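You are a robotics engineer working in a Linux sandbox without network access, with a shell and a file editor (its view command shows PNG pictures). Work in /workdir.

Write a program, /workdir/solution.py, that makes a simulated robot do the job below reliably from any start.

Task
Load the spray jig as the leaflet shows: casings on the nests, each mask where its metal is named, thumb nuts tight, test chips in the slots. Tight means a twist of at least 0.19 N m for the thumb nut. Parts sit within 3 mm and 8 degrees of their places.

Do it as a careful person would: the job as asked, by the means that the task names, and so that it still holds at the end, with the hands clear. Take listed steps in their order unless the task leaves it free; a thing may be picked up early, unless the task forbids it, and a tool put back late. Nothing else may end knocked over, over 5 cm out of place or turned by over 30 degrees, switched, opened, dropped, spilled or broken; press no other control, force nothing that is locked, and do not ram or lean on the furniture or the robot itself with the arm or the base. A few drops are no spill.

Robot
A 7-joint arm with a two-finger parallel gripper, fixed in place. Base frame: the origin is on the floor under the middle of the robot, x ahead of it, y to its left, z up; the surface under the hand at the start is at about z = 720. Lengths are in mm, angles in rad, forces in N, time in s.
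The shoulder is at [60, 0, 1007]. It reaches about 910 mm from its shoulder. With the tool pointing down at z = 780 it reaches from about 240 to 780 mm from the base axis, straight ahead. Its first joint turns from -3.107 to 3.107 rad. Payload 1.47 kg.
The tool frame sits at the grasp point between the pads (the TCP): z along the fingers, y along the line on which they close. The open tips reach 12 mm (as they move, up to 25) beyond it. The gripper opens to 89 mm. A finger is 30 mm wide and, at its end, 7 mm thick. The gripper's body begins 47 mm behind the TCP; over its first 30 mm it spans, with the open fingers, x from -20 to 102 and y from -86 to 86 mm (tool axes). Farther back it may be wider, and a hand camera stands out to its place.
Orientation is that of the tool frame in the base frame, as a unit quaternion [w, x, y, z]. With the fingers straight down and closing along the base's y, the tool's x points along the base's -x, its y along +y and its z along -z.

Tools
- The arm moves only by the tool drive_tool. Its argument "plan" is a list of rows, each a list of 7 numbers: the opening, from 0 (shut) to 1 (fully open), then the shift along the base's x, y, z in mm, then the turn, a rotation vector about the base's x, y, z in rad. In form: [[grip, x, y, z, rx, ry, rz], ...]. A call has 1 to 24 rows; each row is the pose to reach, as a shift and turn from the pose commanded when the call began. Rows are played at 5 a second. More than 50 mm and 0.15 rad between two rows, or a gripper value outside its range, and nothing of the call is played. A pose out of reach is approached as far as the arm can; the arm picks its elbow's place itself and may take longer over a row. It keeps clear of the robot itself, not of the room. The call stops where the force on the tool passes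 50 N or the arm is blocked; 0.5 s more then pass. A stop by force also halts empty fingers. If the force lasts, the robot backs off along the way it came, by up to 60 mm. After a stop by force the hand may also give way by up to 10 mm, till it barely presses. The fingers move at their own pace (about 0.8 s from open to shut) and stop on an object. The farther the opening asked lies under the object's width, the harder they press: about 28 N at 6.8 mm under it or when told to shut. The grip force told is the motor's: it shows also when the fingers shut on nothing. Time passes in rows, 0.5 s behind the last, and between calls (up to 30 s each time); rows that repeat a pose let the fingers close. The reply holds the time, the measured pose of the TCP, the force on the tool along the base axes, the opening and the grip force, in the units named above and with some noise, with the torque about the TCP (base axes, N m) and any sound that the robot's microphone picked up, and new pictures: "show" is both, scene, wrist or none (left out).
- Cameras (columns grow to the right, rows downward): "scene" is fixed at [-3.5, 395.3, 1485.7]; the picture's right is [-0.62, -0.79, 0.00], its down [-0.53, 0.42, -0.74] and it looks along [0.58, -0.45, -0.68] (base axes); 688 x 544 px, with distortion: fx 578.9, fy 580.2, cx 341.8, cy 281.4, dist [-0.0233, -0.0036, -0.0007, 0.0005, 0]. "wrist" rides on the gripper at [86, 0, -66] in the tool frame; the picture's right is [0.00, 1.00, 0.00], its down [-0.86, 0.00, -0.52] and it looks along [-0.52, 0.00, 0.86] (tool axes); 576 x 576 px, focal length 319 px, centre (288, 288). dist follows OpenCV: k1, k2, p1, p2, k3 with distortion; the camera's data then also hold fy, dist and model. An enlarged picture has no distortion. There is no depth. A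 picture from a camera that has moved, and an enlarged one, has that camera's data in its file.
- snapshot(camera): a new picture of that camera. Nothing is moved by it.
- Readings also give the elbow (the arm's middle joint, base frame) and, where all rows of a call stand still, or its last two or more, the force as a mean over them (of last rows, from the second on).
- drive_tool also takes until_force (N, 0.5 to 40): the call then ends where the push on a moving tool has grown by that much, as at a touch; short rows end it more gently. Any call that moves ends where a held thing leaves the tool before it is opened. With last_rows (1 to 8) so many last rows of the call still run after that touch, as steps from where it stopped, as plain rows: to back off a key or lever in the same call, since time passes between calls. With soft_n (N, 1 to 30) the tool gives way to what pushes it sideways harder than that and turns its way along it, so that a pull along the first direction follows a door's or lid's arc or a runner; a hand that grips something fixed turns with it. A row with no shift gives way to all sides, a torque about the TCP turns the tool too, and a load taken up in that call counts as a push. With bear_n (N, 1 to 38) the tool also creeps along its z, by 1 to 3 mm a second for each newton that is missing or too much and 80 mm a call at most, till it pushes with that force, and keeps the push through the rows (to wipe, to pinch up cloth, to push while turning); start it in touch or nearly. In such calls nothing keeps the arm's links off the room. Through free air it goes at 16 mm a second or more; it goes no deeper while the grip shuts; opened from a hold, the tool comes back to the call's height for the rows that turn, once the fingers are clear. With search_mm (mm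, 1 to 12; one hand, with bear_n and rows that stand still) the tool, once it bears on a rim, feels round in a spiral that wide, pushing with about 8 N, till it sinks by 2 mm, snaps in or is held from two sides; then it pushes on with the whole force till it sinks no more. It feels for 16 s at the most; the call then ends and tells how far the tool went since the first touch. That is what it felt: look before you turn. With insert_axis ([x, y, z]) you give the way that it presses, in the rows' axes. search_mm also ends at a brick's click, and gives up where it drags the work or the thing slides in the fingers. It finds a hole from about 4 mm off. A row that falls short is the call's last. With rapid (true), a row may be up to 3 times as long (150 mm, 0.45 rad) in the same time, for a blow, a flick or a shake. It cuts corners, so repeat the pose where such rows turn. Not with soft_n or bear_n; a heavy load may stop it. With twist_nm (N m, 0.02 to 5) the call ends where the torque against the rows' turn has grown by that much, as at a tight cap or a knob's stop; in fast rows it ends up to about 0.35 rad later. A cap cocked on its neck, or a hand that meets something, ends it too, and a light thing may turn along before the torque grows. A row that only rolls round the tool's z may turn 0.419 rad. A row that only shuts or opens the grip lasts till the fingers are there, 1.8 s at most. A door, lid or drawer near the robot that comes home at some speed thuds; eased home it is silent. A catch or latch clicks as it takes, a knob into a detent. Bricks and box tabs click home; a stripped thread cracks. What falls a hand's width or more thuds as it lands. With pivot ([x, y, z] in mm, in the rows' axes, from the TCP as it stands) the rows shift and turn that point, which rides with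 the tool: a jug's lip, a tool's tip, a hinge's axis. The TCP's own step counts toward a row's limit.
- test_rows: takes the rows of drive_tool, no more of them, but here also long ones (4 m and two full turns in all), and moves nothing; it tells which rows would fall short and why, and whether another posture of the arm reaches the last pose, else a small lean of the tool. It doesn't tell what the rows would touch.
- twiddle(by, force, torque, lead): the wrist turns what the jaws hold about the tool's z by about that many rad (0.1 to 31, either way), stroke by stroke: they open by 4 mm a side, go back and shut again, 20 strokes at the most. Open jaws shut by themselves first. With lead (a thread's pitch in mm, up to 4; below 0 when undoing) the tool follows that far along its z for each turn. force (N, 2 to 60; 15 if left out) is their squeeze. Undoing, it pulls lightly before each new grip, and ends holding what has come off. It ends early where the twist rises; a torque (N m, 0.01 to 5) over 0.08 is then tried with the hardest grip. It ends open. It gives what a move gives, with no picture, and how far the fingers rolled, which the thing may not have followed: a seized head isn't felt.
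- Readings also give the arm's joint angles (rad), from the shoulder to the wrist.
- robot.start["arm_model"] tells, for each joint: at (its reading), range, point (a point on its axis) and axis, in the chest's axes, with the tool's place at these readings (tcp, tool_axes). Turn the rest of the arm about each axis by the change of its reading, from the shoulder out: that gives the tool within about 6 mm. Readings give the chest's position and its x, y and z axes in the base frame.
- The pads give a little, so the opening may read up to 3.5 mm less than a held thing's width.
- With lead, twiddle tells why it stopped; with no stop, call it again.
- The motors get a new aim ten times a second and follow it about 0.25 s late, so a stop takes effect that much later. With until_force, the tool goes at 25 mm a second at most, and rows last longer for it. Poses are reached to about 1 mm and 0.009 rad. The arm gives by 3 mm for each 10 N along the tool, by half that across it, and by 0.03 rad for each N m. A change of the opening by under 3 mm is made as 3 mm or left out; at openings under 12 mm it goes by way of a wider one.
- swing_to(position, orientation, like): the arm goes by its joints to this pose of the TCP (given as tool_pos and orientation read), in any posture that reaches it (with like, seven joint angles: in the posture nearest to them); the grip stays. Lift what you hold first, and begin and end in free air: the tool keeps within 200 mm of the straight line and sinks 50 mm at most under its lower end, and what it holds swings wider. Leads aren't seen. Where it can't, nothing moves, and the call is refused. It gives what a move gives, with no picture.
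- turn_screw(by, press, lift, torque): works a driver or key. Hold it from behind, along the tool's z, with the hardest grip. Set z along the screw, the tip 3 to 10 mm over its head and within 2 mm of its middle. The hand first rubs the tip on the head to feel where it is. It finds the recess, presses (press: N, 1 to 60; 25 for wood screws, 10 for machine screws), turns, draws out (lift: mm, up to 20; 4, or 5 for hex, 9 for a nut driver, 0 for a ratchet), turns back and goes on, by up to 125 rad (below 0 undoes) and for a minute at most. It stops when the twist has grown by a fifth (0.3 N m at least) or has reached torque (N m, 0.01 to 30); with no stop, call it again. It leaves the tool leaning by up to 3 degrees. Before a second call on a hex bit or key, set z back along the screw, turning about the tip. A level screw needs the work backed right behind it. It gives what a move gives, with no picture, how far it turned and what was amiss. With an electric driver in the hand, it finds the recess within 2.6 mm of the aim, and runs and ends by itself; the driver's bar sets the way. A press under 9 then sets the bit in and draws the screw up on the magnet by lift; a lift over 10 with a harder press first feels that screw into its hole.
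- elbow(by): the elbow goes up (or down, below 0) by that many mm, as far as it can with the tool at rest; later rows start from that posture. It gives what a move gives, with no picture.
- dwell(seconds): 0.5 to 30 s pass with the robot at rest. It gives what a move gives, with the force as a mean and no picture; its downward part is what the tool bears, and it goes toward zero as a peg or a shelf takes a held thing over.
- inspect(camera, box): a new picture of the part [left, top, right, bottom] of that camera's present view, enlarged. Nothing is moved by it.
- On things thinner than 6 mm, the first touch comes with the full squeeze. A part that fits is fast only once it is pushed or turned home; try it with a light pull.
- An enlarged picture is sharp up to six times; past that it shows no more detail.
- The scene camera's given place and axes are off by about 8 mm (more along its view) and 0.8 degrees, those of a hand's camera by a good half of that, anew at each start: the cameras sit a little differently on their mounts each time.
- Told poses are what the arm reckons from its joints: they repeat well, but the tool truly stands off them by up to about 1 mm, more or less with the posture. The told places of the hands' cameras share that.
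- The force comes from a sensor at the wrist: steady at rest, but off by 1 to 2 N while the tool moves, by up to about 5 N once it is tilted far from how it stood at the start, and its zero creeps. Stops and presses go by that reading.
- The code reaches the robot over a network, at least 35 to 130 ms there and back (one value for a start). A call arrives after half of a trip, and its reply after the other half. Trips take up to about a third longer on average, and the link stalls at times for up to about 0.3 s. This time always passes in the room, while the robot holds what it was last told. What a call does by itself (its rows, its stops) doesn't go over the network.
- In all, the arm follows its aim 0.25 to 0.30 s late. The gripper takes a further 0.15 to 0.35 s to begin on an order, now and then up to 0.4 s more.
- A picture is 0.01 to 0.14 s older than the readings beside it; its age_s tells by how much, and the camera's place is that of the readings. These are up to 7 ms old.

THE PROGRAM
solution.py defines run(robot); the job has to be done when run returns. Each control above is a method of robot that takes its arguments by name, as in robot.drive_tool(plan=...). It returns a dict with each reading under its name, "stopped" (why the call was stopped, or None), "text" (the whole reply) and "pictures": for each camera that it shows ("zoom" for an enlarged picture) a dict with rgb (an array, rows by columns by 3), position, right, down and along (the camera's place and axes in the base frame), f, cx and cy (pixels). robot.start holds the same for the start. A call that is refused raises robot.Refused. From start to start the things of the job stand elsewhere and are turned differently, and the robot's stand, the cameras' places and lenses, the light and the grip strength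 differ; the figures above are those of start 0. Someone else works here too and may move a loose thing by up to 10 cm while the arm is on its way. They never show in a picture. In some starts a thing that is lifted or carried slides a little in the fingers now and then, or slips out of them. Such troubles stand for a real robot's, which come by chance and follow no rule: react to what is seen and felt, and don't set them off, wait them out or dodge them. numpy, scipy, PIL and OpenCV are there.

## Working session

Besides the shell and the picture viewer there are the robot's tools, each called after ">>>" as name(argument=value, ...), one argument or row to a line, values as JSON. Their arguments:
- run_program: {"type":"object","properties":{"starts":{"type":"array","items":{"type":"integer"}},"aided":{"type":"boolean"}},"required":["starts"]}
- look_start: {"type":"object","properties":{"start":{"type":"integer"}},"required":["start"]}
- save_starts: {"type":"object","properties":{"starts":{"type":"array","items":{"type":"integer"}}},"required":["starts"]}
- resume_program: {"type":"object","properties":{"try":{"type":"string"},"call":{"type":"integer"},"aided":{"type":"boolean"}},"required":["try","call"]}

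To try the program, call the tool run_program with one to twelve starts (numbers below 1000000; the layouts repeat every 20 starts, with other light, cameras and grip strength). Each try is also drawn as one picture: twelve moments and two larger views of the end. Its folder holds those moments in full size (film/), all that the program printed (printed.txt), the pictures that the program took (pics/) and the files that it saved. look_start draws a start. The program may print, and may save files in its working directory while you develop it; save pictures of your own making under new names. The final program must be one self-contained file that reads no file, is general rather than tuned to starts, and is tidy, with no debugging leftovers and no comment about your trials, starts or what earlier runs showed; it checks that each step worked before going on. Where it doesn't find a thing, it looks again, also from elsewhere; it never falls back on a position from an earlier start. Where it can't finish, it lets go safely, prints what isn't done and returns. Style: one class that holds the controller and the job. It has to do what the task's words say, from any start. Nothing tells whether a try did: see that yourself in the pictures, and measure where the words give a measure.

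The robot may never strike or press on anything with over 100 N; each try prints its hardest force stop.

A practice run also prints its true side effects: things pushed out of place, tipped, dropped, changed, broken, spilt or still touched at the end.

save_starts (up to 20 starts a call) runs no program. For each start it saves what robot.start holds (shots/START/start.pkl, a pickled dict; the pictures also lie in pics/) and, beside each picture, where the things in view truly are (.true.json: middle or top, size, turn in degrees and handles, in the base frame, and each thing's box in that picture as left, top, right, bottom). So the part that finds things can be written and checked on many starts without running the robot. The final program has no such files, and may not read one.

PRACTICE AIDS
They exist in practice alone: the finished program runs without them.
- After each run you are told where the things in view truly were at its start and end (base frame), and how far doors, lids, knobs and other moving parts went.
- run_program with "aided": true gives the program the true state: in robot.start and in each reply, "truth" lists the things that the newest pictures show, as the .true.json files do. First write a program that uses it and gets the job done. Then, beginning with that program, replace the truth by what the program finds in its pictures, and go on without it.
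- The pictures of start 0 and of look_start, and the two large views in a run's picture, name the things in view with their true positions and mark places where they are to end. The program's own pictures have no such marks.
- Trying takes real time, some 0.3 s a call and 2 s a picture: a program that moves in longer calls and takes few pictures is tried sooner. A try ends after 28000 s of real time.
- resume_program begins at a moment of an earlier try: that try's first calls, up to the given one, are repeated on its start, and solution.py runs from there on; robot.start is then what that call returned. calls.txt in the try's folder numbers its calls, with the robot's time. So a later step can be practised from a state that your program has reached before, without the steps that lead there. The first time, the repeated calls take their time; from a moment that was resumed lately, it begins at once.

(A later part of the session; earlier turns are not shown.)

>>> run_program(
  starts=[2,3,4,5,7,9,12,13,14,15],
)

```text
start 2: the program ran to its end; ended at 1148 s after 449 calls; force stops 0; side effects: none; picture: runs/021_start2/film.png
truly, at the start (base frame, mm): white casing middle [725.0, 290.0, 735.0], turned -82.0 degrees; white casing middle [725.0, 220.0, 735.0], turned -100.0 degrees; white casing middle [655.0, 290.0, 735.0], turned -87.0 degrees; white casing middle [655.0, 220.0, 735.0], turned 82.0 degrees; white casing middle [585.0, 290.0, 735.0], turned 95.0 degrees; white casing middle [585.0, 220.0, 735.0], turned 86.0 degrees; brass spray mask middle [665.0, -402.0, 739.0], turned -88.0 degrees; steel spray mask middle [665.0, -487.0, 739.0], turned -92.0 degrees; copper spray mask middle [665.0, -317.0, 739.0], turned -89.0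 degrees; test chip middle [510.0, 280.0, 751.0], turned -90.0 degrees; test chip middle [510.0, 230.0, 751.0], turned -90.0 degrees; thumb nut middle [540.0, -315.0, 736.0], turned -90.0 degrees; thumb nut middle [540.0, -377.0, 736.0], turned -90.0 degrees; thumb nut middle [540.0, -439.0, 736.0], turned -90.0 degrees; spray jig middle [625.0, -105.0, 747.0], turned -90.0 degrees; spray jig board middle [625.0, -95.0, 733.0], turned -90.0 degrees
truly, at the end (base frame, mm): white casing middle [657.0, -105.0, 750.0], turned -90.0 degrees; white casing middle [657.0, -20.0, 750.0], turned -90.0 degrees; white casing middle [657.0, -190.0, 750.0], turned -89.0 degrees; white casing middle [601.0, -105.0, 750.0], turned 90.0 degrees; white casing middle [601.0, -20.0, 750.0], turned 90.0 degrees; white casing middle [601.0, -190.0, 750.0], turned 90.0 degrees; brass spray mask middle [629.0, -20.0, 749.0], turned -91.0 degrees; steel spray mask middle [630.0, -105.0, 749.0], turned -90.0 degrees; copper spray mask middle [630.0, -190.0, 749.0], turned -91.0 degrees; test chip middle [630.0, 32.0, 760.0], turned 0.0 degrees; test chip middle [629.0, -242.0, 760.0], turned 179.0 degrees; thumb nut middle [629.0, -190.0, 768.0], turned -161.0 degrees; thumb nut middle [629.0, -105.0, 768.0], turned -163.0 degrees; thumb nut middle [629.0, -20.0, 768.0], turned -150.0 degrees; spray jig middle [624.0, -105.0, 747.0], turned -90.0 degrees; spray jig board middle [625.0, -95.0, 733.0], turned -90.0 degrees
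The jig is loaded.

start 3: the program ran to its end; ended at 1113 s after 443 calls; force stops 0; side effects: none; picture: runs/021_start3/film.png
truly, at the start (base frame, mm): white casing middle [725.0, 290.0, 735.0], turned -82.0 degrees; white casing middle [725.0, 220.0, 735.0], turned -100.0 degrees; white casing middle [655.0, 290.0, 735.0], turned -87.0 degrees; white casing middle [655.0, 220.0, 735.0], turned 82.0 degrees; white casing middle [585.0, 290.0, 735.0], turned 95.0 degrees; white casing middle [585.0, 220.0, 735.0], turned 86.0 degrees; brass spray mask middle [665.0, -402.0, 739.0], turned -88.0 degrees; copper spray mask middle [665.0, -317.0, 739.0], turned -89.0 degrees; test chip middle [510.0, 280.0, 751.0], turned -90.0 degrees; test chip middle [510.0, 230.0, 751.0], turned -90.0 degrees; thumb nut middle [540.0, -315.0, 736.0], turned -90.0 degrees; thumb nut middle [540.0, -377.0, 736.0], turned -90.0 degrees; thumb nut middle [540.0, -439.0, 736.0], turned -90.0 degrees; spray jig middle [625.0, -105.0, 747.0], turned -90.0 degrees; spray jig board middle [625.0, -95.0, 733.0], turned -90.0 degrees
truly, at the end (base frame, mm): white casing middle [657.0, -105.0, 750.0], turned -90.0 degrees; white casing middle [657.0, -20.0, 750.0], turned -90.0 degrees; white casing middle [657.0, -190.0, 750.0], turned -90.0 degrees; white casing middle [601.0, -20.0, 750.0], turned 90.0 degrees; white casing middle [602.0, -190.0, 750.0], turned 90.0 degrees; white casing middle [601.0, -105.0, 750.0], turned 89.0 degrees; brass spray mask middle [629.0, -20.0, 749.0], turned -90.0 degrees; steel spray mask middle [630.0, -105.0, 749.0], turned -90.0 degrees; copper spray mask middle [630.0, -190.0, 749.0], turned -90.0 degrees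; test chip middle [629.0, 32.0, 760.0], turned 0.0 degrees; test chip middle [630.0, -242.0, 760.0], turned 179.0 degrees; thumb nut middle [629.0, -190.0, 768.0], turned -162.0 degrees; thumb nut middle [629.0, -105.0, 768.0], turned -141.0 degrees; thumb nut middle [629.0, -20.0, 768.0], turned -161.0 degrees; spray jig middle [624.0, -105.0, 747.0], turned -90.0 degrees; spray jig board middle [625.0, -95.0, 733.0], turned -90.0 degrees
The jig is loaded.

start 4: the program ran to its end; ended at 867 s after 548 calls; force stops 0; side effects: none; picture: runs/021_start4/film.png
truly, at the start (base frame, mm): white casing middle [725.0, 290.0, 735.0], turned -82.0 degrees; white casing middle [725.0, 220.0, 735.0], turned -100.0 degrees; white casing middle [655.0, 290.0, 735.0], turned -87.0 degrees; white casing middle [655.0, 220.0, 735.0], turned 82.0 degrees; white casing middle [585.0, 290.0, 735.0], turned 95.0 degrees; white casing middle [585.0, 220.0, 735.0], turned 86.0 degrees; brass spray mask middle [665.0, -402.0, 739.0], turned -88.0 degrees; steel spray mask middle [665.0, -487.0, 739.0], turned -92.0 degrees; copper spray mask middle [665.0, -317.0, 739.0], turned -89.0 degrees; test chip middle [510.0, 280.0, 751.0], turned -90.0 degrees; test chip middle [510.0, 230.0, 751.0], turned -90.0 degrees; thumb nut middle [540.0, -315.0, 736.0], turned -90.0 degrees; thumb nut middle [540.0, -377.0, 736.0], turned -90.0 degrees; thumb nut middle [540.0, -439.0, 736.0], turned -90.0 degrees; spray jig middle [625.0, -105.0, 747.0], turned -90.0 degrees; spray jig board middle [625.0, -95.0, 733.0], turned -90.0 degrees
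truly, at the end (base frame, mm): white casing middle [658.0, -190.0, 750.0], turned -90.0 degrees; white casing middle [658.0, -20.0, 750.0], turned -89.0 degrees; white casing middle [658.0, -105.0, 750.0], turned -88.0 degrees; white casing middle [602.0, -105.0, 750.0], turned 90.0 degrees; white casing middle [602.0, -190.0, 750.0], turned 90.0 degrees; white casing middle [602.0, -20.0, 750.0], turned 90.0 degrees; brass spray mask middle [665.0, -402.0, 739.0], turned -88.0 degrees; steel spray mask middle [665.0, -487.0, 739.0], turned -92.0 degrees; copper spray mask middle [631.0, -190.0, 749.0], turned -90.0 degrees; test chip middle [510.0, 280.0, 751.0], turned -90.0 degrees; test chip middle [510.0, 230.0, 751.0], turned -90.0 degrees; thumb nut middle [540.0, -315.0, 736.0], turned -90.0 degrees; thumb nut middle [540.0, -377.0, 736.0], turned -90.0 degrees; spray jig middle [625.0, -105.0, 747.0], turned -90.0 degrees; spray jig board middle [625.0, -95.0, 733.0], turned -90.0 degrees; leaflet middle [918.0, -86.0, 853.0], turned -89.0 degrees
Trying again: the arm fell short of a pose
Trying again: the arm fell short of a pose
Trying again: the arm fell short of a pose
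Trying again: the arm fell short of a pose
Trying again: the arm fell short of a pose
Trying again: the arm fell short of a pose
Trying again: the arm fell short of a pose
Trying again: the arm fell short of a pose
Trying again: the arm fell short of a pose
Trying again: the arm fell short of a pose
Trying again: the arm fell short of a pose
Trying again: the arm fell short of a pose
Trying again: the arm fell short of a pose
Trying again: the arm fell short of a pose
Trying again: the arm fell short of a pose
Trying again: the arm fell short of a pose
Trying again: the arm fell short of a pose
Trying again: the arm fell short of a pose
Trying again: the arm fell short of a pose
Trying again: the arm fell short of a pose
Trying again: the arm fell short of a pose
Trying again: the arm fell short of a pose
Trying again: the arm fell short of a pose
Trying again: the arm fell short of a pose
Trying again: the arm fell short of a pose
Trying again: the arm fell short of a pose
Giving up: the arm fell short of a pose
Not done: thumb nut, steel mask, thumb nut, brass mask, thumb nut, test chip, test chip

start 5: the program ran to its end; ended at 1169 s after 452 calls; force stops 0; side effects: none; picture: runs/021_start5/film.png
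truly, at the start (base frame, mm): white casing middle [725.0, 290.0, 735.0], turned -82.0 degrees; white casing middle [725.0, 220.0, 735.0], turned -100.0 degrees; white casing middle [655.0, 290.0, 735.0], turned -87.0 degrees; white casing middle [655.0, 220.0, 735.0], turned 82.0 degrees; white casing middle [585.0, 290.0, 735.0], turned 95.0 degrees; white casing middle [585.0, 220.0, 735.0], turned 86.0 degrees; brass spray mask middle [665.0, -402.0, 739.0], turned -88.0 degrees; steel spray mask middle [665.0, -487.0, 739.0], turned -92.0 degrees; copper spray mask middle [665.0, -317.0, 739.0], turned -89.0 degrees; test chip middle [510.0, 280.0, 751.0], turned -90.0 degrees; test chip middle [510.0, 230.0, 751.0], turned -90.0 degrees; thumb nut middle [540.0, -315.0, 736.0], turned -90.0 degrees; thumb nut middle [540.0, -377.0, 736.0], turned -90.0 degrees; thumb nut middle [540.0, -439.0, 736.0], turned -90.0 degrees; spray jig middle [625.0, -105.0, 747.0], turned -90.0 degrees; spray jig board middle [625.0, -95.0, 733.0], turned -90.0 degrees
truly, at the end (base frame, mm): white casing middle [658.0, -106.0, 750.0], turned -91.0 degrees; white casing middle [658.0, -21.0, 750.0], turned -90.0 degrees; white casing middle [657.0, -190.0, 750.0], turned -91.0 degrees; white casing middle [602.0, -105.0, 750.0], turned 90.0 degrees; white casing middle [602.0, -190.0, 750.0], turned 90.0 degrees; white casing middle [602.0, -20.0, 750.0], turned 90.0 degrees; brass spray mask middle [630.0, -20.0, 749.0], turned -91.0 degrees; steel spray mask middle [630.0, -105.0, 749.0], turned -91.0 degrees; copper spray mask middle [630.0, -190.0, 749.0], turned -91.0 degrees; test chip middle [631.0, 32.0, 760.0], turned 0.0 degrees; test chip middle [629.0,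 -242.0, 760.0], turned 179.0 degrees; thumb nut middle [630.0, -190.0, 768.0], turned -159.0 degrees; thumb nut middle [630.0, -105.0, 768.0], turned -168.0 degrees; thumb nut middle [630.0, -20.0, 768.0], turned -150.0 degrees; spray jig middle [625.0, -105.0, 747.0], turned -90.0 degrees; spray jig board middle [625.0, -95.0, 733.0], turned -90.0 degrees
The jig is loaded.

start 7: the program ran to its end; ended at 1222 s after 538 calls; force stops 0; side effects: none; picture: runs/021_start7/film.png
truly, at the start (base frame, mm): white casing middle [725.0, 290.0, 735.0], turned -82.0 degrees; white casing middle [725.0, 220.0, 735.0], turned -100.0 degrees; white casing middle [655.0, 290.0, 735.0], turned -87.0 degrees; white casing middle [655.0, 220.0, 735.0], turned 82.0 degrees; white casing middle [585.0, 290.0, 735.0], turned 95.0 degrees; white casing middle [585.0, 220.0, 735.0], turned 86.0 degrees; brass spray mask middle [665.0, -402.0, 739.0], turned -88.0 degrees; steel spray mask middle [665.0, -487.0, 739.0], turned -92.0 degrees; copper spray mask middle [665.0, -317.0, 739.0], turned -89.0 degrees; test chip middle [510.0, 280.0, 751.0], turned -90.0 degrees; test chip middle [510.0, 230.0, 751.0], turned -90.0 degrees; thumb nut middle [540.0, -315.0, 736.0], turned -90.0 degrees; thumb nut middle [540.0, -377.0, 736.0], turned -90.0 degrees; thumb nut middle [540.0, -439.0, 736.0], turned -90.0 degrees; spray jig board middle [625.0, -95.0, 733.0], turned -90.0 degrees; spray jig middle [625.0, -105.0, 747.0], turned -90.0 degrees
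truly, at the end (base frame, mm): white casing middle [657.0, -105.0, 750.0], turned -90.0 degrees; white casing middle [657.0, -190.0, 750.0], turned -90.0 degrees; white casing middle [657.0, -20.0, 750.0], turned -89.0 degrees; white casing middle [601.0, -20.0, 750.0], turned 90.0 degrees; white casing middle [602.0, -105.0, 750.0], turned 90.0 degrees; white casing middle [602.0, -190.0, 750.0], turned 90.0 degrees; brass spray mask middle [629.0, -20.0, 749.0], turned -90.0 degrees; steel spray mask middle [630.0, -105.0, 749.0], turned -90.0 degrees; copper spray mask middle [630.0, -190.0, 749.0], turned -90.0 degrees; test chip middle [628.0, 32.0, 760.0], turned 0.0 degrees; test chip middle [630.0, -241.0, 760.0], turned 180.0 degrees; thumb nut middle [629.0, -190.0, 768.0], turned -158.0 degrees; thumb nut middle [629.0, -105.0, 768.0], turned -138.0 degrees; thumb nut middle [629.0, -20.0, 768.0], turned -144.0 degrees; spray jig middle [624.0, -105.0, 747.0], turned -90.0 degrees; spray jig board middle [625.0, -95.0, 733.0], turned -90.0 degrees
Trying again: the casing slipped out of the fingers
Trying again: the casing is not as it was
Trying again: the arm fell short of a pose
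The jig is loaded.

start 9: the program ran to its end; ended at 1134 s after 462 calls; force stops 0; side effects: none; picture: runs/021_start9/film.png
truly, at the start (base frame, mm): white casing middle [725.0, 290.0, 735.0], turned -82.0 degrees; white casing middle [725.0, 220.0, 735.0], turned -100.0 degrees; white casing middle [655.0, 290.0, 735.0], turned -87.0 degrees; white casing middle [655.0, 220.0, 735.0], turned 82.0 degrees; white casing middle [585.0, 290.0, 735.0], turned 95.0 degrees; white casing middle [585.0, 220.0, 735.0], turned 86.0 degrees; brass spray mask middle [665.0, -402.0, 739.0], turned -88.0 degrees; steel spray mask middle [665.0, -487.0, 739.0], turned -92.0 degrees; copper spray mask middle [665.0, -317.0, 739.0], turned -89.0 degrees; test chip middle [510.0, 280.0, 751.0], turned -90.0 degrees; test chip middle [510.0, 230.0, 751.0], turned -90.0 degrees; thumb nut middle [540.0, -315.0, 736.0], turned -90.0 degrees; thumb nut middle [540.0, -377.0, 736.0], turned -90.0 degrees; thumb nut middle [540.0, -439.0, 736.0], turned -90.0 degrees
truly, at the end (base frame, mm): white casing middle [657.0, -105.0, 750.0], turned -90.0 degrees; white casing middle [657.0, -190.0, 750.0], turned -90.0 degrees; white casing middle [658.0, -20.0, 750.0], turned -89.0 degrees; white casing middle [602.0, -20.0, 750.0], turned 90.0 degrees; white casing middle [602.0, -105.0, 750.0], turned 89.0 degrees; white casing middle [602.0, -190.0, 750.0], turned 89.0 degrees; brass spray mask middle [629.0, -20.0, 749.0], turned -91.0 degrees; steel spray mask middle [630.0, -106.0, 749.0], turned -90.0 degrees; copper spray mask middle [630.0, -190.0, 749.0], turned -91.0 degrees; test chip middle [629.0, 32.0, 760.0], turned 0.0 degrees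; test chip middle [630.0, -243.0, 760.0], turned 179.0 degrees; thumb nut middle [630.0, -190.0, 768.0], turned -177.0 degrees; thumb nut middle [630.0, -105.0, 768.0], turned -143.0 degrees; thumb nut middle [630.0, -20.0, 768.0], turned -155.0 degrees; spray jig middle [625.0, -105.0, 747.0], turned -90.0 degrees; spray jig board middle [625.0, -95.0, 733.0], turned -90.0 degrees
Trying again: the casing is not as it was
The jig is loaded.

start 12: the program ran to its end; ended at 1394 s after 579 calls; force stops 0; side effects: none; picture: runs/021_start12/film.png
truly, at the start (base frame, mm): white casing middle [725.0, 290.0, 735.0], turned -82.0 degrees; white casing middle [725.0, 220.0, 735.0], turned -100.0 degrees; white casing middle [655.0, 290.0, 735.0], turned -87.0 degrees; white casing middle [655.0, 220.0, 735.0], turned 82.0 degrees; white casing middle [585.0, 290.0, 735.0], turned 95.0 degrees; white casing middle [585.0, 220.0, 735.0], turned 86.0 degrees; brass spray mask middle [665.0, -402.0, 739.0], turned -88.0 degrees; steel spray mask middle [665.0, -487.0, 739.0], turned -92.0 degrees; copper spray mask middle [665.0, -317.0, 739.0], turned -89.0 degrees; test chip middle [510.0, 280.0, 751.0], turned -90.0 degrees; test chip middle [510.0, 230.0, 751.0], turned -90.0 degrees; thumb nut middle [540.0, -315.0, 736.0], turned -90.0 degrees; thumb nut middle [540.0, -377.0, 736.0], turned -90.0 degrees; thumb nut middle [540.0, -439.0, 736.0], turned -90.0 degrees
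truly, at the end (base frame, mm): white casing middle [656.0, -191.0, 750.0], turned -90.0 degrees; white casing middle [657.0, -20.0, 750.0], turned -89.0 degrees; white casing middle [657.0, -106.0, 750.0], turned -90.0 degrees; white casing middle [601.0, -21.0, 750.0], turned 90.0 degrees; white casing middle [601.0, -105.0, 750.0], turned 90.0 degrees; white casing middle [601.0, -190.0, 750.0], turned 90.0 degrees; brass spray mask middle [629.0, -20.0, 749.0], turned -91.0 degrees; steel spray mask middle [629.0, -105.0, 749.0], turned -91.0 degrees; copper spray mask middle [629.0, -191.0, 749.0], turned -91.0 degrees; test chip middle [629.0, 31.0, 760.0], turned 180.0 degrees; test chip middle [629.0, -242.0, 760.0], turned 180.0 degrees; thumb nut middle [629.0, -190.0, 768.0], turned -138.0 degrees; thumb nut middle [629.0, -105.0, 768.0], turned -125.0 degrees; thumb nut middle [629.0, -20.0, 768.0], turned -121.0 degrees; spray jig middle [624.0, -105.0, 747.0], turned -90.0 degrees; spray jig board middle [625.0, -95.0, 733.0], turned -90.0 degrees
Trying again: the arm fell short of a pose
Trying again: the thumb nut did not screw down
Trying again: the casing is not as it was
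Trying again: the casing slipped out of the fingers
Trying again: the casing slipped out of the fingers
Trying again: the casing had to be pushed clear to be gripped
Trying again: the test chip does not sit right
The jig is loaded.

start 13: the program ran to its end; ended at 2232 s after 951 calls; force stops 0; side effects: none; picture: runs/021_start13/film.png
truly, at the start (base frame, mm): white casing middle [725.0, 290.0, 735.0], turned -82.0 degrees; white casing middle [725.0, 220.0, 735.0], turned -100.0 degrees; white casing middle [655.0, 290.0, 735.0], turned -87.0 degrees; white casing middle [655.0, 220.0, 735.0], turned 82.0 degrees; white casing middle [585.0, 290.0, 735.0], turned 95.0 degrees; white casing middle [585.0, 220.0, 735.0], turned 86.0 degrees; brass spray mask middle [665.0, -402.0, 739.0], turned -88.0 degrees; steel spray mask middle [665.0, -487.0, 739.0], turned -92.0 degrees; copper spray mask middle [665.0, -317.0, 739.0], turned -89.0 degrees; test chip middle [510.0, 280.0, 751.0], turned -90.0 degrees; test chip middle [510.0, 230.0, 751.0], turned -90.0 degrees; thumb nut middle [540.0, -315.0, 736.0], turned -90.0 degrees; thumb nut middle [540.0, -377.0, 736.0], turned -90.0 degrees; thumb nut middle [540.0, -439.0, 736.0], turned -90.0 degrees
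truly, at the end (base frame, mm): white casing middle [658.0, -105.0, 750.0], turned -90.0 degrees; white casing middle [658.0, -20.0, 750.0], turned -90.0 degrees; white casing middle [658.0, -190.0, 750.0], turned -91.0 degrees; white casing middle [602.0, -20.0, 750.0], turned 90.0 degrees; white casing middle [602.0, -105.0, 750.0], turned 90.0 degrees; white casing middle [602.0, -190.0, 750.0], turned 90.0 degrees; brass spray mask middle [630.0, -20.0, 749.0], turned -91.0 degrees; steel spray mask middle [630.0, -105.0, 749.0], turned -91.0 degrees; copper spray mask middle [630.0, -190.0, 749.0], turned -90.0 degrees; test chip middle [636.0, 107.0, 748.0], turned -2.0 degrees; test chip middle [630.0, -242.0, 760.0], turned 179.0 degrees; thumb nut middle [630.0, -190.0, 768.0], turned -169.0 degrees; thumb nut middle [630.0, -105.0, 768.0], turned -140.0 degrees; thumb nut middle [630.0, -20.0, 768.0], turned -135.0 degrees; spray jig middle [625.0, -105.0, 747.0], turned -90.0 degrees; spray jig board middle [625.0, -95.0, 733.0], turned -90.0 degrees
Trying again: the fingers did not close on the casing
Trying again: the test chip does not go into its place
Trying again: the test chip had to be pushed clear to be gripped
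Trying again: the fingers did not close on the test chip
Trying again: the test chip had to be pushed clear to be gripped
Trying again: the test chip had to be pushed clear to be gripped
Trying again: the test chip had to be pushed clear to be gripped
Trying again: the test chip had to be pushed clear to be gripped
Trying again: the test chip had to be pushed clear to be gripped
Trying again: the test chip had to be pushed clear to be gripped
Trying again: the test chip had to be pushed clear to be gripped
Trying again: the test chip had to be pushed clear to be gripped
Trying again: the test chip had to be pushed clear to be gripped
Trying again: the test chip had to be pushed clear to be gripped
Trying again: the test chip had to be pushed clear to be gripped
Trying again: the test chip had to be pushed clear to be gripped
Trying again: the test chip had to be pushed clear to be gripped
Trying again: the test chip had to be pushed clear to be gripped
Trying again: the test chip had to be pushed clear to be gripped
Trying again: the test chip had to be pushed clear to be gripped
Trying again: the test chip had to be pushed clear to be gripped
Trying again: the test chip had to be pushed clear to be gripped
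Trying again: the test chip had to be pushed clear to be gripped
Trying again: the test chip had to be pushed clear to be gripped
Trying again: the test chip had to be pushed clear to be gripped
Trying again: the test chip had to be pushed clear to be gripped
Giving up: the test chip had to be pushed clear to be gripped
Not done: test chip

start 14: the program ran to its end; ended at 1336 s after 662 calls; force stops 0; side effects: none; picture: runs/021_start14/film.png
truly, at the start (base frame, mm): white casing middle [725.0, 290.0, 735.0], turned -82.0 degrees; white casing middle [725.0, 220.0, 735.0], turned -100.0 degrees; white casing middle [655.0, 290.0, 735.0], turned -87.0 degrees; white casing middle [655.0, 220.0, 735.0], turned 82.0 degrees; white casing middle [585.0, 290.0, 735.0], turned 95.0 degrees; white casing middle [585.0, 220.0, 735.0], turned 86.0 degrees; brass spray mask middle [665.0, -402.0, 739.0], turned -88.0 degrees; steel spray mask middle [665.0, -487.0, 739.0], turned -92.0 degrees; copper spray mask middle [665.0, -317.0, 739.0], turned -89.0 degrees; test chip middle [510.0, 280.0, 751.0], turned -90.0 degrees; test chip middle [510.0, 230.0, 751.0], turned -90.0 degrees; thumb nut middle [540.0, -315.0, 736.0], turned -90.0 degrees; thumb nut middle [540.0, -377.0, 736.0], turned -90.0 degrees; thumb nut middle [540.0, -439.0, 736.0], turned -90.0 degrees; spray jig board middle [625.0, -95.0, 733.0], turned -90.0 degrees; spray jig middle [625.0, -105.0, 747.0], turned -90.0 degrees
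truly, at the end (base frame, mm): white casing middle [658.0, -190.0, 750.0], turned -90.0 degrees; white casing middle [658.0, -20.0, 750.0], turned -90.0 degrees; white casing middle [658.0, -104.0, 750.0], turned -89.0 degrees; white casing middle [602.0, -20.0, 750.0], turned 91.0 degrees; white casing middle [602.0, -189.0, 750.0], turned 90.0 degrees; white casing middle [602.0, -104.0, 750.0], turned 90.0 degrees; brass spray mask middle [630.0, -19.0, 749.0], turned -90.0 degrees; steel spray mask middle [657.0, -148.0, 762.0], turned -90.0 degrees; copper spray mask middle [630.0, -190.0, 749.0], turned -90.0 degrees; test chip middle [510.0, 280.0, 751.0], turned -90.0 degrees; thumb nut middle [540.0, -315.0, 736.0], turned -90.0 degrees; thumb nut middle [540.0, -377.0, 736.0], turned -90.0 degrees; thumb nut middle [540.0, -439.0, 736.0], turned -90.0 degrees; spray jig middle [625.0, -104.0, 747.0], turned -90.0 degrees; spray jig board middle [625.0, -95.0, 733.0], turned -90.0 degrees; leaflet middle [912.0, -87.0, 853.0], turned -90.0 degrees
Trying again: the casing slipped out of the fingers
Trying again: the casing slipped out of the fingers
Trying again: the arm fell short of a pose
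Trying again: the thumb nut did not screw down
Trying again: the casing slipped out of the fingers
Trying again: the casing had to be pushed clear to be gripped
Trying again: the casing had to be pushed clear to be gripped
Trying again: the steel mask slipped out of the fingers
Trying again: the steel mask had to be pushed clear to be gripped
Trying again: the steel mask had to be pushed clear to be gripped
Trying again: the steel mask had to be pushed clear to be gripped
Trying again: the steel mask had to be pushed clear to be gripped
Trying again: the steel mask had to be pushed clear to be gripped
Trying again: the steel mask had to be pushed clear to be gripped
Trying again: the steel mask had to be pushed clear to be gripped
Trying again: the steel mask had to be pushed clear to be gripped
Trying again: the steel mask had to be pushed clear to be gripped
Trying again: the steel mask had to be pushed clear to be gripped
Trying again: the steel mask had to be pushed clear to be gripped
Trying again: the steel mask had to be pushed clear to be gripped
Trying again: the steel mask had to be pushed clear to be gripped
Trying again: the steel mask had to be pushed clear to be gripped
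Trying again: the steel mask had to be pushed clear to be gripped
Trying again: the steel mask had to be pushed clear to be gripped
Trying again: the steel mask had to be pushed clear to be gripped
Trying again: the steel mask had to be pushed clear to be gripped
Giving up: the steel mask had to be pushed clear to be gripped
Not done: thumb nut, steel mask, thumb nut, thumb nut, test chip, test chip

start 15: the program ran to its end; ended at 1213 s after 480 calls; force stops 0; side effects: none; picture: runs/021_start15/film.png
truly, at the start (base frame, mm): white casing middle [725.0, 290.0, 735.0], turned -82.0 degrees; white casing middle [725.0, 220.0, 735.0], turned -100.0 degrees; white casing middle [655.0, 290.0, 735.0], turned -87.0 degrees; white casing middle [655.0, 220.0, 735.0], turned 82.0 degrees; white casing middle [585.0, 290.0, 735.0], turned 95.0 degrees; white casing middle [585.0, 220.0, 735.0], turned 86.0 degrees; brass spray mask middle [665.0, -402.0, 739.0], turned -88.0 degrees; steel spray mask middle [665.0, -487.0, 739.0], turned -92.0 degrees; copper spray mask middle [665.0, -317.0, 739.0], turned -89.0 degrees; test chip middle [510.0, 280.0, 751.0], turned -90.0 degrees; test chip middle [510.0, 230.0, 751.0], turned -90.0 degrees; thumb nut middle [540.0, -315.0, 736.0], turned -90.0 degrees; thumb nut middle [540.0, -377.0, 736.0], turned -90.0 degrees; thumb nut middle [540.0, -439.0, 736.0], turned -90.0 degrees
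truly, at the end (base frame, mm): white casing middle [658.0, -106.0, 750.0], turned -91.0 degrees; white casing middle [658.0, -20.0, 750.0], turned -90.0 degrees; white casing middle [657.0, -190.0, 750.0], turned -90.0 degrees; white casing middle [602.0, -20.0, 750.0], turned 90.0 degrees; white casing middle [602.0, -105.0, 750.0], turned 90.0 degrees; white casing middle [602.0, -190.0, 750.0], turned 90.0 degrees; brass spray mask middle [629.0, -20.0, 749.0], turned -91.0 degrees; steel spray mask middle [630.0, -105.0, 749.0], turned -91.0 degrees; copper spray mask middle [630.0, -190.0, 749.0], turned -91.0 degrees; test chip middle [629.0, 32.0, 760.0], turned 0.0 degrees; test chip middle [629.0, -242.0, 760.0], turned -180.0 degrees; thumb nut middle [630.0, -190.0, 768.0], turned -151.0 degrees; thumb nut middle [630.0, -105.0, 768.0], turned -140.0 degrees; thumb nut middle [630.0, -20.0, 768.0], turned -141.0 degrees; spray jig middle [625.0, -105.0, 747.0], turned -90.0 degrees; spray jig board middle [625.0, -95.0, 733.0], turned -90.0 degrees
Trying again: the steel mask does not sit right
The jig is loaded.
```

```bash
cd /workdir && ls work runs | head -100 && cat work/vis.py
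```

```text
runs:
002_start0
003_start0
004_start8
005_start0
006_start0
007_start0
008_start1
008_start12
008_start2
008_start3
008_start4
008_start5
008_start7
008_start9
009_start0
010_start1
011_start1
012_start1
013_start1
014_start1
015_start1
016_start1
017_start1
018_start1
018_start10
018_start11
018_start6
019_start10
020_start10
021_start12
021_start13
021_start14
021_start15
021_start2
021_start3
021_start4
021_start5
021_start7
021_start9

work:
all.txt
ba.py
base.py
cal.pkl
col.py
ctl.py
exp1.py
exp10.py
exp11.py
exp2.py
exp3.py
exp4.py
exp5.py
exp6.py
exp7.py
exp8.py
exp9.py
exph.py
fitjig.py
fitparts.py
geo.py
h_verify.py
harness.py
m0.png
m1.png
m2.png
m3.png
m4.png
mk.sh
mont.py
off.py
rect.py
res.sh
show.py
t1.py
t2.py
t3.py
t4.py
t5.py
top.png
v.png
v1.png
vis.py
"""Load the spray jig in the leaflet's order: casings, masks, thumb nuts, test chips.

Things are found by matching their outlines in the hand camera's pictures. Poses are
4 x 4 matrices; lengths are in mm, angles in rad.
"""
from itertools import permutations, product
from types import SimpleNamespace

import cv2
import numpy as np
from numpy.linalg import inv, norm
from scipy.spatial.transform import Rotation

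X, Y, Z = np.eye(3)


# ---------------------------------------------------------------- geometry

def pose(shift=(0, 0, 0), turn=(0, 0, 0)):
    matrix = np.eye(4)
    matrix[:3, :3] = cv2.Rodrigues(np.array(turn, float))[0]
    matrix[:3, 3] = shift
    return matrix


def frame(origin, y, z):
    """The pose whose z axis lies along z and whose y axis is nearest to y."""
    z = unit(z)
    x = unit(np.cross(y, z))
    matrix = pose(origin)
    matrix[:3, :3] = np.column_stack([x, np.cross(z, x), z])
    return matrix


def unit(vectors):
    return vectors / (norm(vectors, axis=-1, keepdims=True) + 1e-12)


def apply(matrix, points):
    return np.asarray(points, float) @ matrix[:3, :3].T + matrix[:3, 3]


def turn_of(matrix):
    return Rotation.from_matrix(matrix[:3, :3]).as_rotvec()


def nudged(matrix, shift=(0, 0, 0), turn=(0, 0, 0)):
    """The pose shifted, and turned about its own origin, along the outer axes."""
    result = pose(turn=turn) @ matrix
    result[:3, 3] = matrix[:3, 3] + shift
    return result


def arc(centre, radius, z, start=0, stop=345, count=24):
    angles = np.radians(np.linspace(start, stop, count))
    return np.column_stack([centre[0] + radius * np.cos(angles),
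                            centre[1] + radius * np.sin(angles), np.full(count, z)])


def rectangle(centre, half_x, half_y, z):
    signs = ((1, 1), (-1, 1), (-1, -1), (1, -1))
    return np.array([[centre[0] + i * half_x, centre[1] + j * half_y, z] for i, j in signs], float)


def block(centre, half_x, half_y, bottom, top):
    return np.vstack([rectangle(centre, half_x, half_y, z) for z in (bottom, top)])


def lattice(low, high, spacing):
    """Points that fill the box between two corners."""
    sides = [np.linspace(a, b, int(np.ceil((b - a) / spacing)) + 1) for a, b in zip(low, high)]
    return np.array(list(product(*sides)))


def wrapped(angle):
    return (angle + np.pi) % (2 * np.pi) - np.pi


# ---------------------------------------------------------------- the things

def shape(name, solids, marks=(), shown=0.6, **traits):
    """Convex solids, and marks: loops on them, each with the side from which it shows. A full
    score needs the share shown of its outline in sight."""
    points = np.vstack(solids)
    return SimpleNamespace(name=name, solids=solids, marks=marks, shown=shown, points=points,
                           radius=norm(points, axis=1).max(), **traits)


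def grip(centre, heading, width, length):
    """The jaws close on centre along a level heading; the wall there is so long along z."""
    axis = np.array([np.cos(heading), np.sin(heading), 0])
    return SimpleNamespace(axis=axis, width=width, centre=np.array(centre, float),
                           wall=centre + np.linspace(-0.5, 0.5, 21)[:, None] * length * Z, length=length)


def casing_ring(inset, z):
    return np.vstack([arc((13.5, 0), 4 - inset, z, -60, 60, 7),
                      arc((-8.5, 7), 9 - inset, z, 60, 180, 7),
                      arc((-8.5, -7), 9 - inset, z, 180, 300, 7)])


def mask_shape(metal, colour):
    marks = [(rectangle((0, 0), 51.7, 26.85, 11), Z), (arc((0, 0), 3.6, 11), Z),
             (rectangle((0, 0), 49.5, 24.5, -11), -Z)]
    return shape(metal + " mask", [block((0, 0), 51.7, 26.85, -11, 11)], marks, colour=colour,
                 grips=[grip((0, 0, 2), np.pi / 2, 54, 17)], turns=spins(2), rests=[-Z, X, -X])


def chip_solid(bottom):
    """A chip, from the height bottom up; its edges are bevelled."""
    return np.vstack([block((0, 0), 11.4, 0.9, bottom, 20), block((0, 0), 12, 0.9, bottom + 0.6, 19.4),
                      block((0, 0), 11.4, 1.5, bottom + 0.6, 19.4)])


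def spins(count):
    return [pose(turn=2 * np.pi * i / count * Z) for i in range(count)]


# colour: logs of the brightness, of red to green and of blue to green, each against the mat's,
# and how far the brightness may stray. turns: those that leave the part looking the same.
# rests: the directions that may face the ground when it is set down, the right one first.
CASING = shape(
    "casing",
    [np.vstack([casing_ring(*level) for level in ((0, -7.5), (0, 3.35), (1, 6.25), (3.3, 7.5))])],
    [(casing_ring(2, -7.5), -Z)], colour=(0.45, 0.25, 0.12, 0.3),
    grips=[grip((-5.5, 1.8 * side, -2), -side * np.pi / 3, 30.1, 10) for side in (1, -1)]
    + [grip((0.3, -4.8 * side, -2), side * np.pi / 6, 35.5, 7) for side in (1, -1)]
    + [grip((-8.5, 0, -2), np.pi / 2, 32, 8)],
    turns=spins(1), rests=[-Z, -X, np.array([0.5, 0.866, 0]), np.array([0.5, -0.866, 0])])
MASKS = [mask_shape("copper", (0, 0.67, -0.17, 0.8)), mask_shape("brass", (0.1, 0.35, -0.45, 0.8)),
         mask_shape("steel", (0.1, 0.22, 0.13, 0.8))]
NUT = shape(
    "thumb nut",
    [np.vstack([arc((0, 0), *level) for level in ((8, -8), (12.35, -3), (12.35, 7), (11.9, 8))])],
    [(arc((0, 0), radius, z), np.sign(z) * Z) for radius, z in ((3.3, 8), (11.9, 8), (3.3, -8), (8, -8))],
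    colour=(-1.0, 0.24, 0.14, 0.5),
    grips=[grip((0, 0, 2), heading, 26, 10) for heading in np.arange(12) * np.pi / 12],
    turns=spins(24), rests=[-Z, *arc((0, 0), 1, 0)])
CHIP = shape(
    "test chip", [chip_solid(-20)], colour=(0.3, 0.24, 0.12, 0.5),
    grips=[grip((0, 0, z), 0, 24, 15) for z in (12, -12)],
    turns=[pose(turn=np.pi * axis) for axis in (0 * Z, Z, X, Y)], rests=[Y, -Y])
CHIP_HEAD = shape("test chip", [chip_solid(-5.5)])
HOLDER = shape("chip holder", [block((0, 0), 50, 12, -9, 9)], [(rectangle((0, 0), 50, 12, 9), Z)],
               colour=(0.4, 0.27, 0.09, 0.35), turns=spins(2))
STAGES = ("casing", "mask", "nut", "chip")

STATIONS = (-85, 0, 85)
SLOTS = (-137.2, 137.2)
LABEL_X = -60.15


def jig_shape():
    """The jig stands on the mat, its origin under the middle stud and its y along the row."""
    solids, marks = [block((-4.8, 0), 62, 149, 0, 10.2)], []
    for y in STATIONS:
        solids.append(block((0, y), 49.2, 24.2, 10.2, 13.1))
        corner = arc((19.55, 6.95), 5.3, 24.5, 60, 180, 7)
        nest = np.vstack([(42, 0, 24.5), corner, corner[::-1] * (1, -1, 1)])
        marks += [nest * (side, 1, 1) + y * Y for side in (1, -1)]
        marks += [rectangle((LABEL_X, y), 6.3, 25.2, 10.2), arc((0, y), 2.25, 39)]
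    for y in SLOTS:
        marks += [rectangle((0, y), 18, 8, 25.7), rectangle((0, y), 12.26, 1.63, 25.7)]
    return shape("jig", solids, [(loop, Z) for loop in marks], shown=0.2)


JIG = jig_shape()


def reach_of_tips(opening):
    """How far the finger tips stand beyond the TCP; they swing on links as they open."""
    return np.sqrt(55 ** 2 - (opening / 2 - 9) ** 2) - 30.04


def finger_sections(opening):
    """A finger's thickness from its tip to the palm, as (z, thickness) in the tool's axes."""
    tip = reach_of_tips(opening)
    return (tip, 7), (tip - 32, 13), (tip - 44, 26), (-47, 55 - opening / 6.4)


def hand_solids(opening):
    """The fingers and the palm, as far as they block the camera's view."""
    finger = np.vstack([rectangle((0, (opening + thick) / 2), 15, thick / 2, z)
                        for z, thick in finger_sections(opening)])
    links = [finger[first:first + 8] * (1, side, 1) for side in (1, -1) for first in (0, 4, 8)]
    return links + [rectangle((0, 0), 32, 40, -47)]


def hand_points(opening):
    """Points all over the hand, its camera and the wrist, for keeping clear of things."""
    levels, thicknesses = np.array(finger_sections(opening))[::-1].T
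    finger = np.vstack([
        lattice((-15, opening / 2, z), (15, opening / 2 + np.interp(z, levels, thicknesses), z), spacing)
        for z, spacing in zip(levels[-1] - (0, 4, 10, 20, 32, 44, 56), (4, 4, 5, 5, 6, 8, 10))])
    body = [lattice((-21, -86, -77), (21, 86, -47), 16), lattice((30, -28, -77), (106, 28, -47), 16)]
    wrist = [arc((0, 0), 48, z, 0, 330, 12) for z in range(-250, -80, 30)]
    return np.vstack([finger, finger * (1, -1, 1), *body, *wrist])


def resting(kind, down, yaw, spot):
    """The pose of a thing that stands on the spot with its direction down facing the ground."""
    matrix = pose(turn=yaw * Z) @ frame((0, 0, 0), Y if abs(down[1]) < 0.8 else Z, -down).T
    return nudged(matrix, spot - apply(matrix, kind.points)[:, 2].min() * Z)


def yaws(kind, step=0.175):
    """Headings that together show every look of a thing that stands upright."""
    return [0] if kind is NUT else np.arange(0, 2 * np.pi / min(len(kind.turns), 2), step)


def all_ways(kind, spot):
    """Poses of a thing on the spot, lying every which way."""
    downs = [-Z, Z] + [down for z in np.sin(np.arange(-3, 4) * np.pi / 8)
                       for down in arc((0, 0), np.sqrt(1 - z * z), z, 0, 330, 12)[:1 if kind is NUT else None]]
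    return [resting(kind, down, yaw, spot) for down in downs for yaw in np.arange(24) * np.pi / 12]


def misfit(kind, actual, wanted):
    """How far apart two poses of a thing are: the distance, and the least turn between them."""
    if kind is NUT:
        turn = np.arccos(np.clip(actual[:3, 2] @ wanted[:3, 2], -1, 1))
    else:
        turn = min(norm(turn_of(inv(wanted @ same) @ actual)) for same in kind.turns)
    return norm(actual[:3, 3] - wanted[:3, 3]), turn


# ---------------------------------------------------------------- pictures

def make_view(picture, camera):
    rgb = cv2.GaussianBlur(picture["rgb"].astype(np.float32), (0, 0), 0.8)
    red, green, blue = cv2.split(rgb)
    tones = np.dstack([0.3 * red + 0.59 * green + 0.11 * blue, 2.5 * (red - green), 2 * (blue - green)])
    return SimpleNamespace(rgb=rgb, tones=tones, camera=camera, f=picture["f"],
                           centre=np.array([picture["cx"], picture["cy"]]) - 0.5,
                           clear=np.ones(rgb.shape[:2], np.uint8))


def pixels(view, points):
    """Where points given in the camera's axes show."""
    return view.f * points[..., :2] / np.maximum(points[..., 2:], 1) + view.centre


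def project(view, points):
    return pixels(view, apply(inv(view.camera), points))


def onto_level(view, uv, z):
    """The points at height z that these pixels show."""
    uv = np.atleast_2d(uv)
    rays = np.column_stack([(uv - view.centre) / view.f, np.ones(len(uv))]) @ view.camera[:3, :3].T
    return view.camera[:3, 3] + rays * (z - view.camera[2, 3]) / rays[:, 2:]


def sample(image, uv, border=cv2.BORDER_REPLICATE):
    return cv2.remap(image, uv.astype(np.float32), None, cv2.INTER_LINEAR, borderMode=border)


def covered(view, solids, margin=0):
    """The pixels that these convex solids (base frame) cover."""
    image = np.zeros(view.clear.shape, np.uint8)
    for solid in solids:
        uv = np.clip(project(view, solid), -4000, 4000).round().astype(np.int32)
        cv2.fillConvexPoly(image, cv2.convexHull(uv), 1)
    return cv2.dilate(image, np.ones((2 * margin + 1,) * 2, np.uint8)) > 0


def without(view, solids):
    """The same view, blind to where these solids show."""
    return SimpleNamespace(**{**vars(view), "clear": view.clear * ~covered(view, solids, 3)})


def greens(view):
    red, green, blue = cv2.split(view.rgb)
    return (green ** 2 > 1.25 * red * blue) & (green > 1.05 * red + 2) & (green < 1.8 * red) & (green > blue)


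def colours(view):
    """Each pixel's colour against the mat's, which takes out the light and the camera's cast."""
    if not hasattr(view, "colours"):
        logs = np.log(view.rgb + 2)
        mat = greens(view)
        logs -= np.median(logs[mat] if mat.any() else logs[0], axis=0)
        view.colours = np.dstack([logs[..., 1], logs[..., 0] - logs[..., 1], logs[..., 2] - logs[..., 1]])
    return view.colours


def colour_gap(colour, wanted):
    return norm((colour - np.array(wanted[:3], np.float32)) / (wanted[3], 0.11, 0.11), axis=-1)


def colour_of(view, solids):
    inside = covered(view, solids) & (view.clear > 0)
    return np.median(colours(view)[inside], axis=0) if inside.any() else np.zeros(3)


def outline(kind, eye, spacing):
    """Points and tangents along the edges of a thing, seen from eye (in the thing's axes)."""
    gaze = unit(-eye)
    across = unit(np.cross(gaze, (0.31, 0.95, 0.04)))
    basis = np.column_stack([across, np.cross(gaze, across), gaze])
    loops = [loop for loop, side in kind.marks if unit(eye - loop[0]) @ side > 0.3]
    for solid in kind.solids:
        seen = (solid - eye) @ basis
        flat = (1000 * seen[:, :2] / seen[:, 2:]).astype(np.float32)
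        loops.append(solid[cv2.convexHull(flat, returnPoints=False)[:, 0]])
    starts = np.vstack(loops)
    runs = np.vstack([np.roll(loop, -1, axis=0) for loop in loops]) - starts
    lengths = norm(runs @ basis[:, :2], axis=1) + 1e-9
    ends = np.cumsum(lengths)
    steps = np.arange(min(spacing, ends[-1]) / 2, ends[-1], spacing)
    edge = np.searchsorted(ends, steps)
    share = 1 - (ends[edge] - steps) / lengths[edge]
    return starts[edge] + runs[edge] * share[:, None], unit(runs[edge])


def find_edges(view, uv, along, reach):
    """Look across each outline point for the nearest clear edge: offset in pixels, contrast."""
    across = along[:, ::-1] * (-1, 1)
    steps = np.arange(-np.ceil(reach) - 1.5, np.ceil(reach) + 1.6, 0.5)
    grid = uv[:, None] + across[:, None] * steps[:, None]
    profile = sum(sample(view.tones, grid + side * along[:, None]) for side in (-1.5, 0, 1.5)) / 3
    slope = norm(profile[:, 2:] - profile[:, :-2], axis=2)
    left, middle, right, steps = slope[:, :-2], slope[:, 1:-1], slope[:, 2:], steps[2:-2]
    contrast = middle / (profile[:, 2:-2, 0] + 25)
    merit = np.sqrt(contrast) * (middle > left) * (middle >= right) * np.exp(-0.7 * (steps / reach) ** 2)
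    best = np.arange(len(uv)), merit.argmax(axis=1)
    bend = np.minimum(left[best] - 2 * middle[best] + right[best], -1e-6)
    offset = steps[best[1]] + np.clip(0.25 * (left[best] - right[best]) / bend, -0.25, 0.25)
    return offset, contrast[best] * (merit[best] > 0)


def observe(view, kind, placed, reach):
    """Pair the outline of a thing (pose in the camera's axes) with edges up to reach mm away."""
    points, tangents = outline(kind, inv(placed)[:3, 3], np.clip(kind.radius / 18, 1.2, 3))
    seen = apply(placed, points)
    uv = pixels(view, seen)
    along = unit(pixels(view, apply(placed, points + 0.1 * tangents)) - uv)
    pixel = max(np.median(seen[:, 2]), 30) / view.f
    offset, contrast = find_edges(view, uv, along, max(1.5, reach / pixel))
    across = along[:, ::-1] * (-1, 1)
    clear = sample(view.clear, uv[None], cv2.BORDER_CONSTANT)[0] > 0
    return SimpleNamespace(points=points, across=across, uv=uv + across * offset[:, None], pixel=pixel,
                           gap=offset * pixel, clear=clear,
                           weight=clear * np.clip(contrast / 0.03 - 0.6, 0, 1))


def adjust(views, kind, placing, spread, reach):
    """Find the values, each about 0 +- spread, with which placing(index, values) lays the
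    outline on the edges in the views. Also gives the share of the outline that is borne out."""
    spread = np.array(spread, float)
    free = np.flatnonzero(spread)
    values = np.zeros(len(spread))
    for span in np.geomspace(reach, 0.6, 6):
        found = [observe(view, kind, placing(i, values), span) for i, view in enumerate(views)]

        def gaps(trial):
            return np.concatenate([
                ((pixels(view, apply(placing(i, trial), seen.points)) - seen.uv) * seen.across).sum(axis=1)
                * seen.pixel for i, (view, seen) in enumerate(zip(views, found))])

        gap = gaps(values)
        slopes = np.column_stack([gaps(values + step) - gap for step in np.diag(spread / 1000)[free]]) * 1000
        trust = np.concatenate([seen.weight / (0.1 + 0.5 * seen.pixel) ** 2 for seen in found])
        change = np.zeros(len(free))
        for _ in range(4):
            weighted = slopes.T * (trust / (1 + ((gap + slopes @ change) / (0.35 * span)) ** 2))
            change = -np.linalg.solve(weighted @ slopes + np.eye(len(free)),
                                      weighted @ gap + values[free] / spread[free])
        values[free] += change * spread[free]
    found = [observe(view, kind, placing(i, values), 0.6) for i, view in enumerate(views)]
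    agreed = sum((seen.weight * np.exp(-(seen.gap / (0.6 + 0.7 * seen.pixel)) ** 4)).sum() for seen in found)
    return values, agreed / sum(max(seen.clear.sum(), kind.shown * len(seen.clear)) for seen in found)


def refine(views, kind, start, spread, reach=2.5, axes=None):
    """The best pose near start, and its score. The spread holds three shifts along and three
    turns about the axes, which are the base's, through the thing, if none are given."""
    inverses = [inv(view.camera) for view in views]
    axes = pose(start[:3, 3]) if axes is None else axes
    within = inv(axes) @ start

    def moved(values):
        return axes @ pose(values[:3], values[3:]) @ within

    values, score = adjust(views, kind, lambda i, values: inverses[i] @ moved(values), spread, reach)
    return moved(values), score


def scan(view, kind, guesses, reach, normal=Z):
    """Slide each of the guessed poses, which lie close together, by up to reach across the
    view. Gives (score, pose), best first; the poses stay in their planes about the normal."""
    eye, middle = view.camera[:3, 3], guesses[0][:3, 3]
    gaze = frame(eye, view.camera[:3, 1], middle - eye)
    pixel = min(kind.radius / 17, 3.5)
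    focal = norm(middle - eye) / pixel
    slide, body = int(reach / pixel) + 1, int(1.2 * kind.radius / pixel) + 2
    size = 2 * (slide + body) + 1
    fine = int(np.clip(np.ceil(view.f / focal), 1, 6))
    steps = ((np.arange(size * fine) + 0.5) / fine - size / 2) / focal
    rays = np.dstack([*np.meshgrid(steps, steps), np.ones((size * fine,) * 2)])
    uv = pixels(view, 1000 * rays @ (inv(view.camera) @ gaze)[:3, :3].T)
    patch = cv2.resize(sample(view.tones, uv), (size, size), interpolation=cv2.INTER_AREA)
    clear = sample(view.clear, uv[fine // 2::fine, fine // 2::fine], cv2.BORDER_CONSTANT) > 0

    slope = cv2.Sobel(patch, -1, 1, 0) + 1j * cv2.Sobel(patch, -1, 0, 1)
    edge = (slope ** 2).sum(axis=2) / (8 * (patch[..., 0] + 25)) ** 2
    edge /= np.abs(edge) + 0.035 ** 2
    ways = np.exp(-2j * np.pi * np.arange(12) / 12)[:, None, None]
    merit = np.where(clear, np.clip((edge * ways).real * 1.5 - 0.4, 0, 1), 0.3).astype(np.float32)
    windows = np.lib.stride_tricks.sliding_window_view(merit, (2 * slide + 1,) * 2, axis=(1, 2))

    results, to_gaze = [], inv(gaze)
    for guess in guesses:
        points, tangents = outline(kind, apply(inv(guess), eye), 2 * pixel)
        here, ahead = (seen[:, :2] / seen[:, 2:] * focal for seen in
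                       (apply(to_gaze @ guess, points + step * tangents) for step in (0, 0.1)))
        way = np.round(np.arctan2(*(ahead - here).T[::-1]) * 12 / np.pi + 6).astype(int) % 12
        column, row = np.clip(here.round().astype(int) + body, 0, 2 * body).T
        scores = windows[way, row, column].mean(axis=0)
        row, column = np.unravel_index(scores.argmax(), scores.shape)
        ray = apply(to_gaze, guess[:3, 3])
        ray = gaze[:3, :3] @ (ray / ray[2] + np.array([column - slide, row - slide, 0]) / focal)
        place = eye + ray * ((guess[:3, 3] - eye) @ normal) / (ray @ normal)
        results.append((scores.max(), nudged(guess, place - guess[:3, 3])))
    return sorted(results, key=lambda result: -result[0])
```

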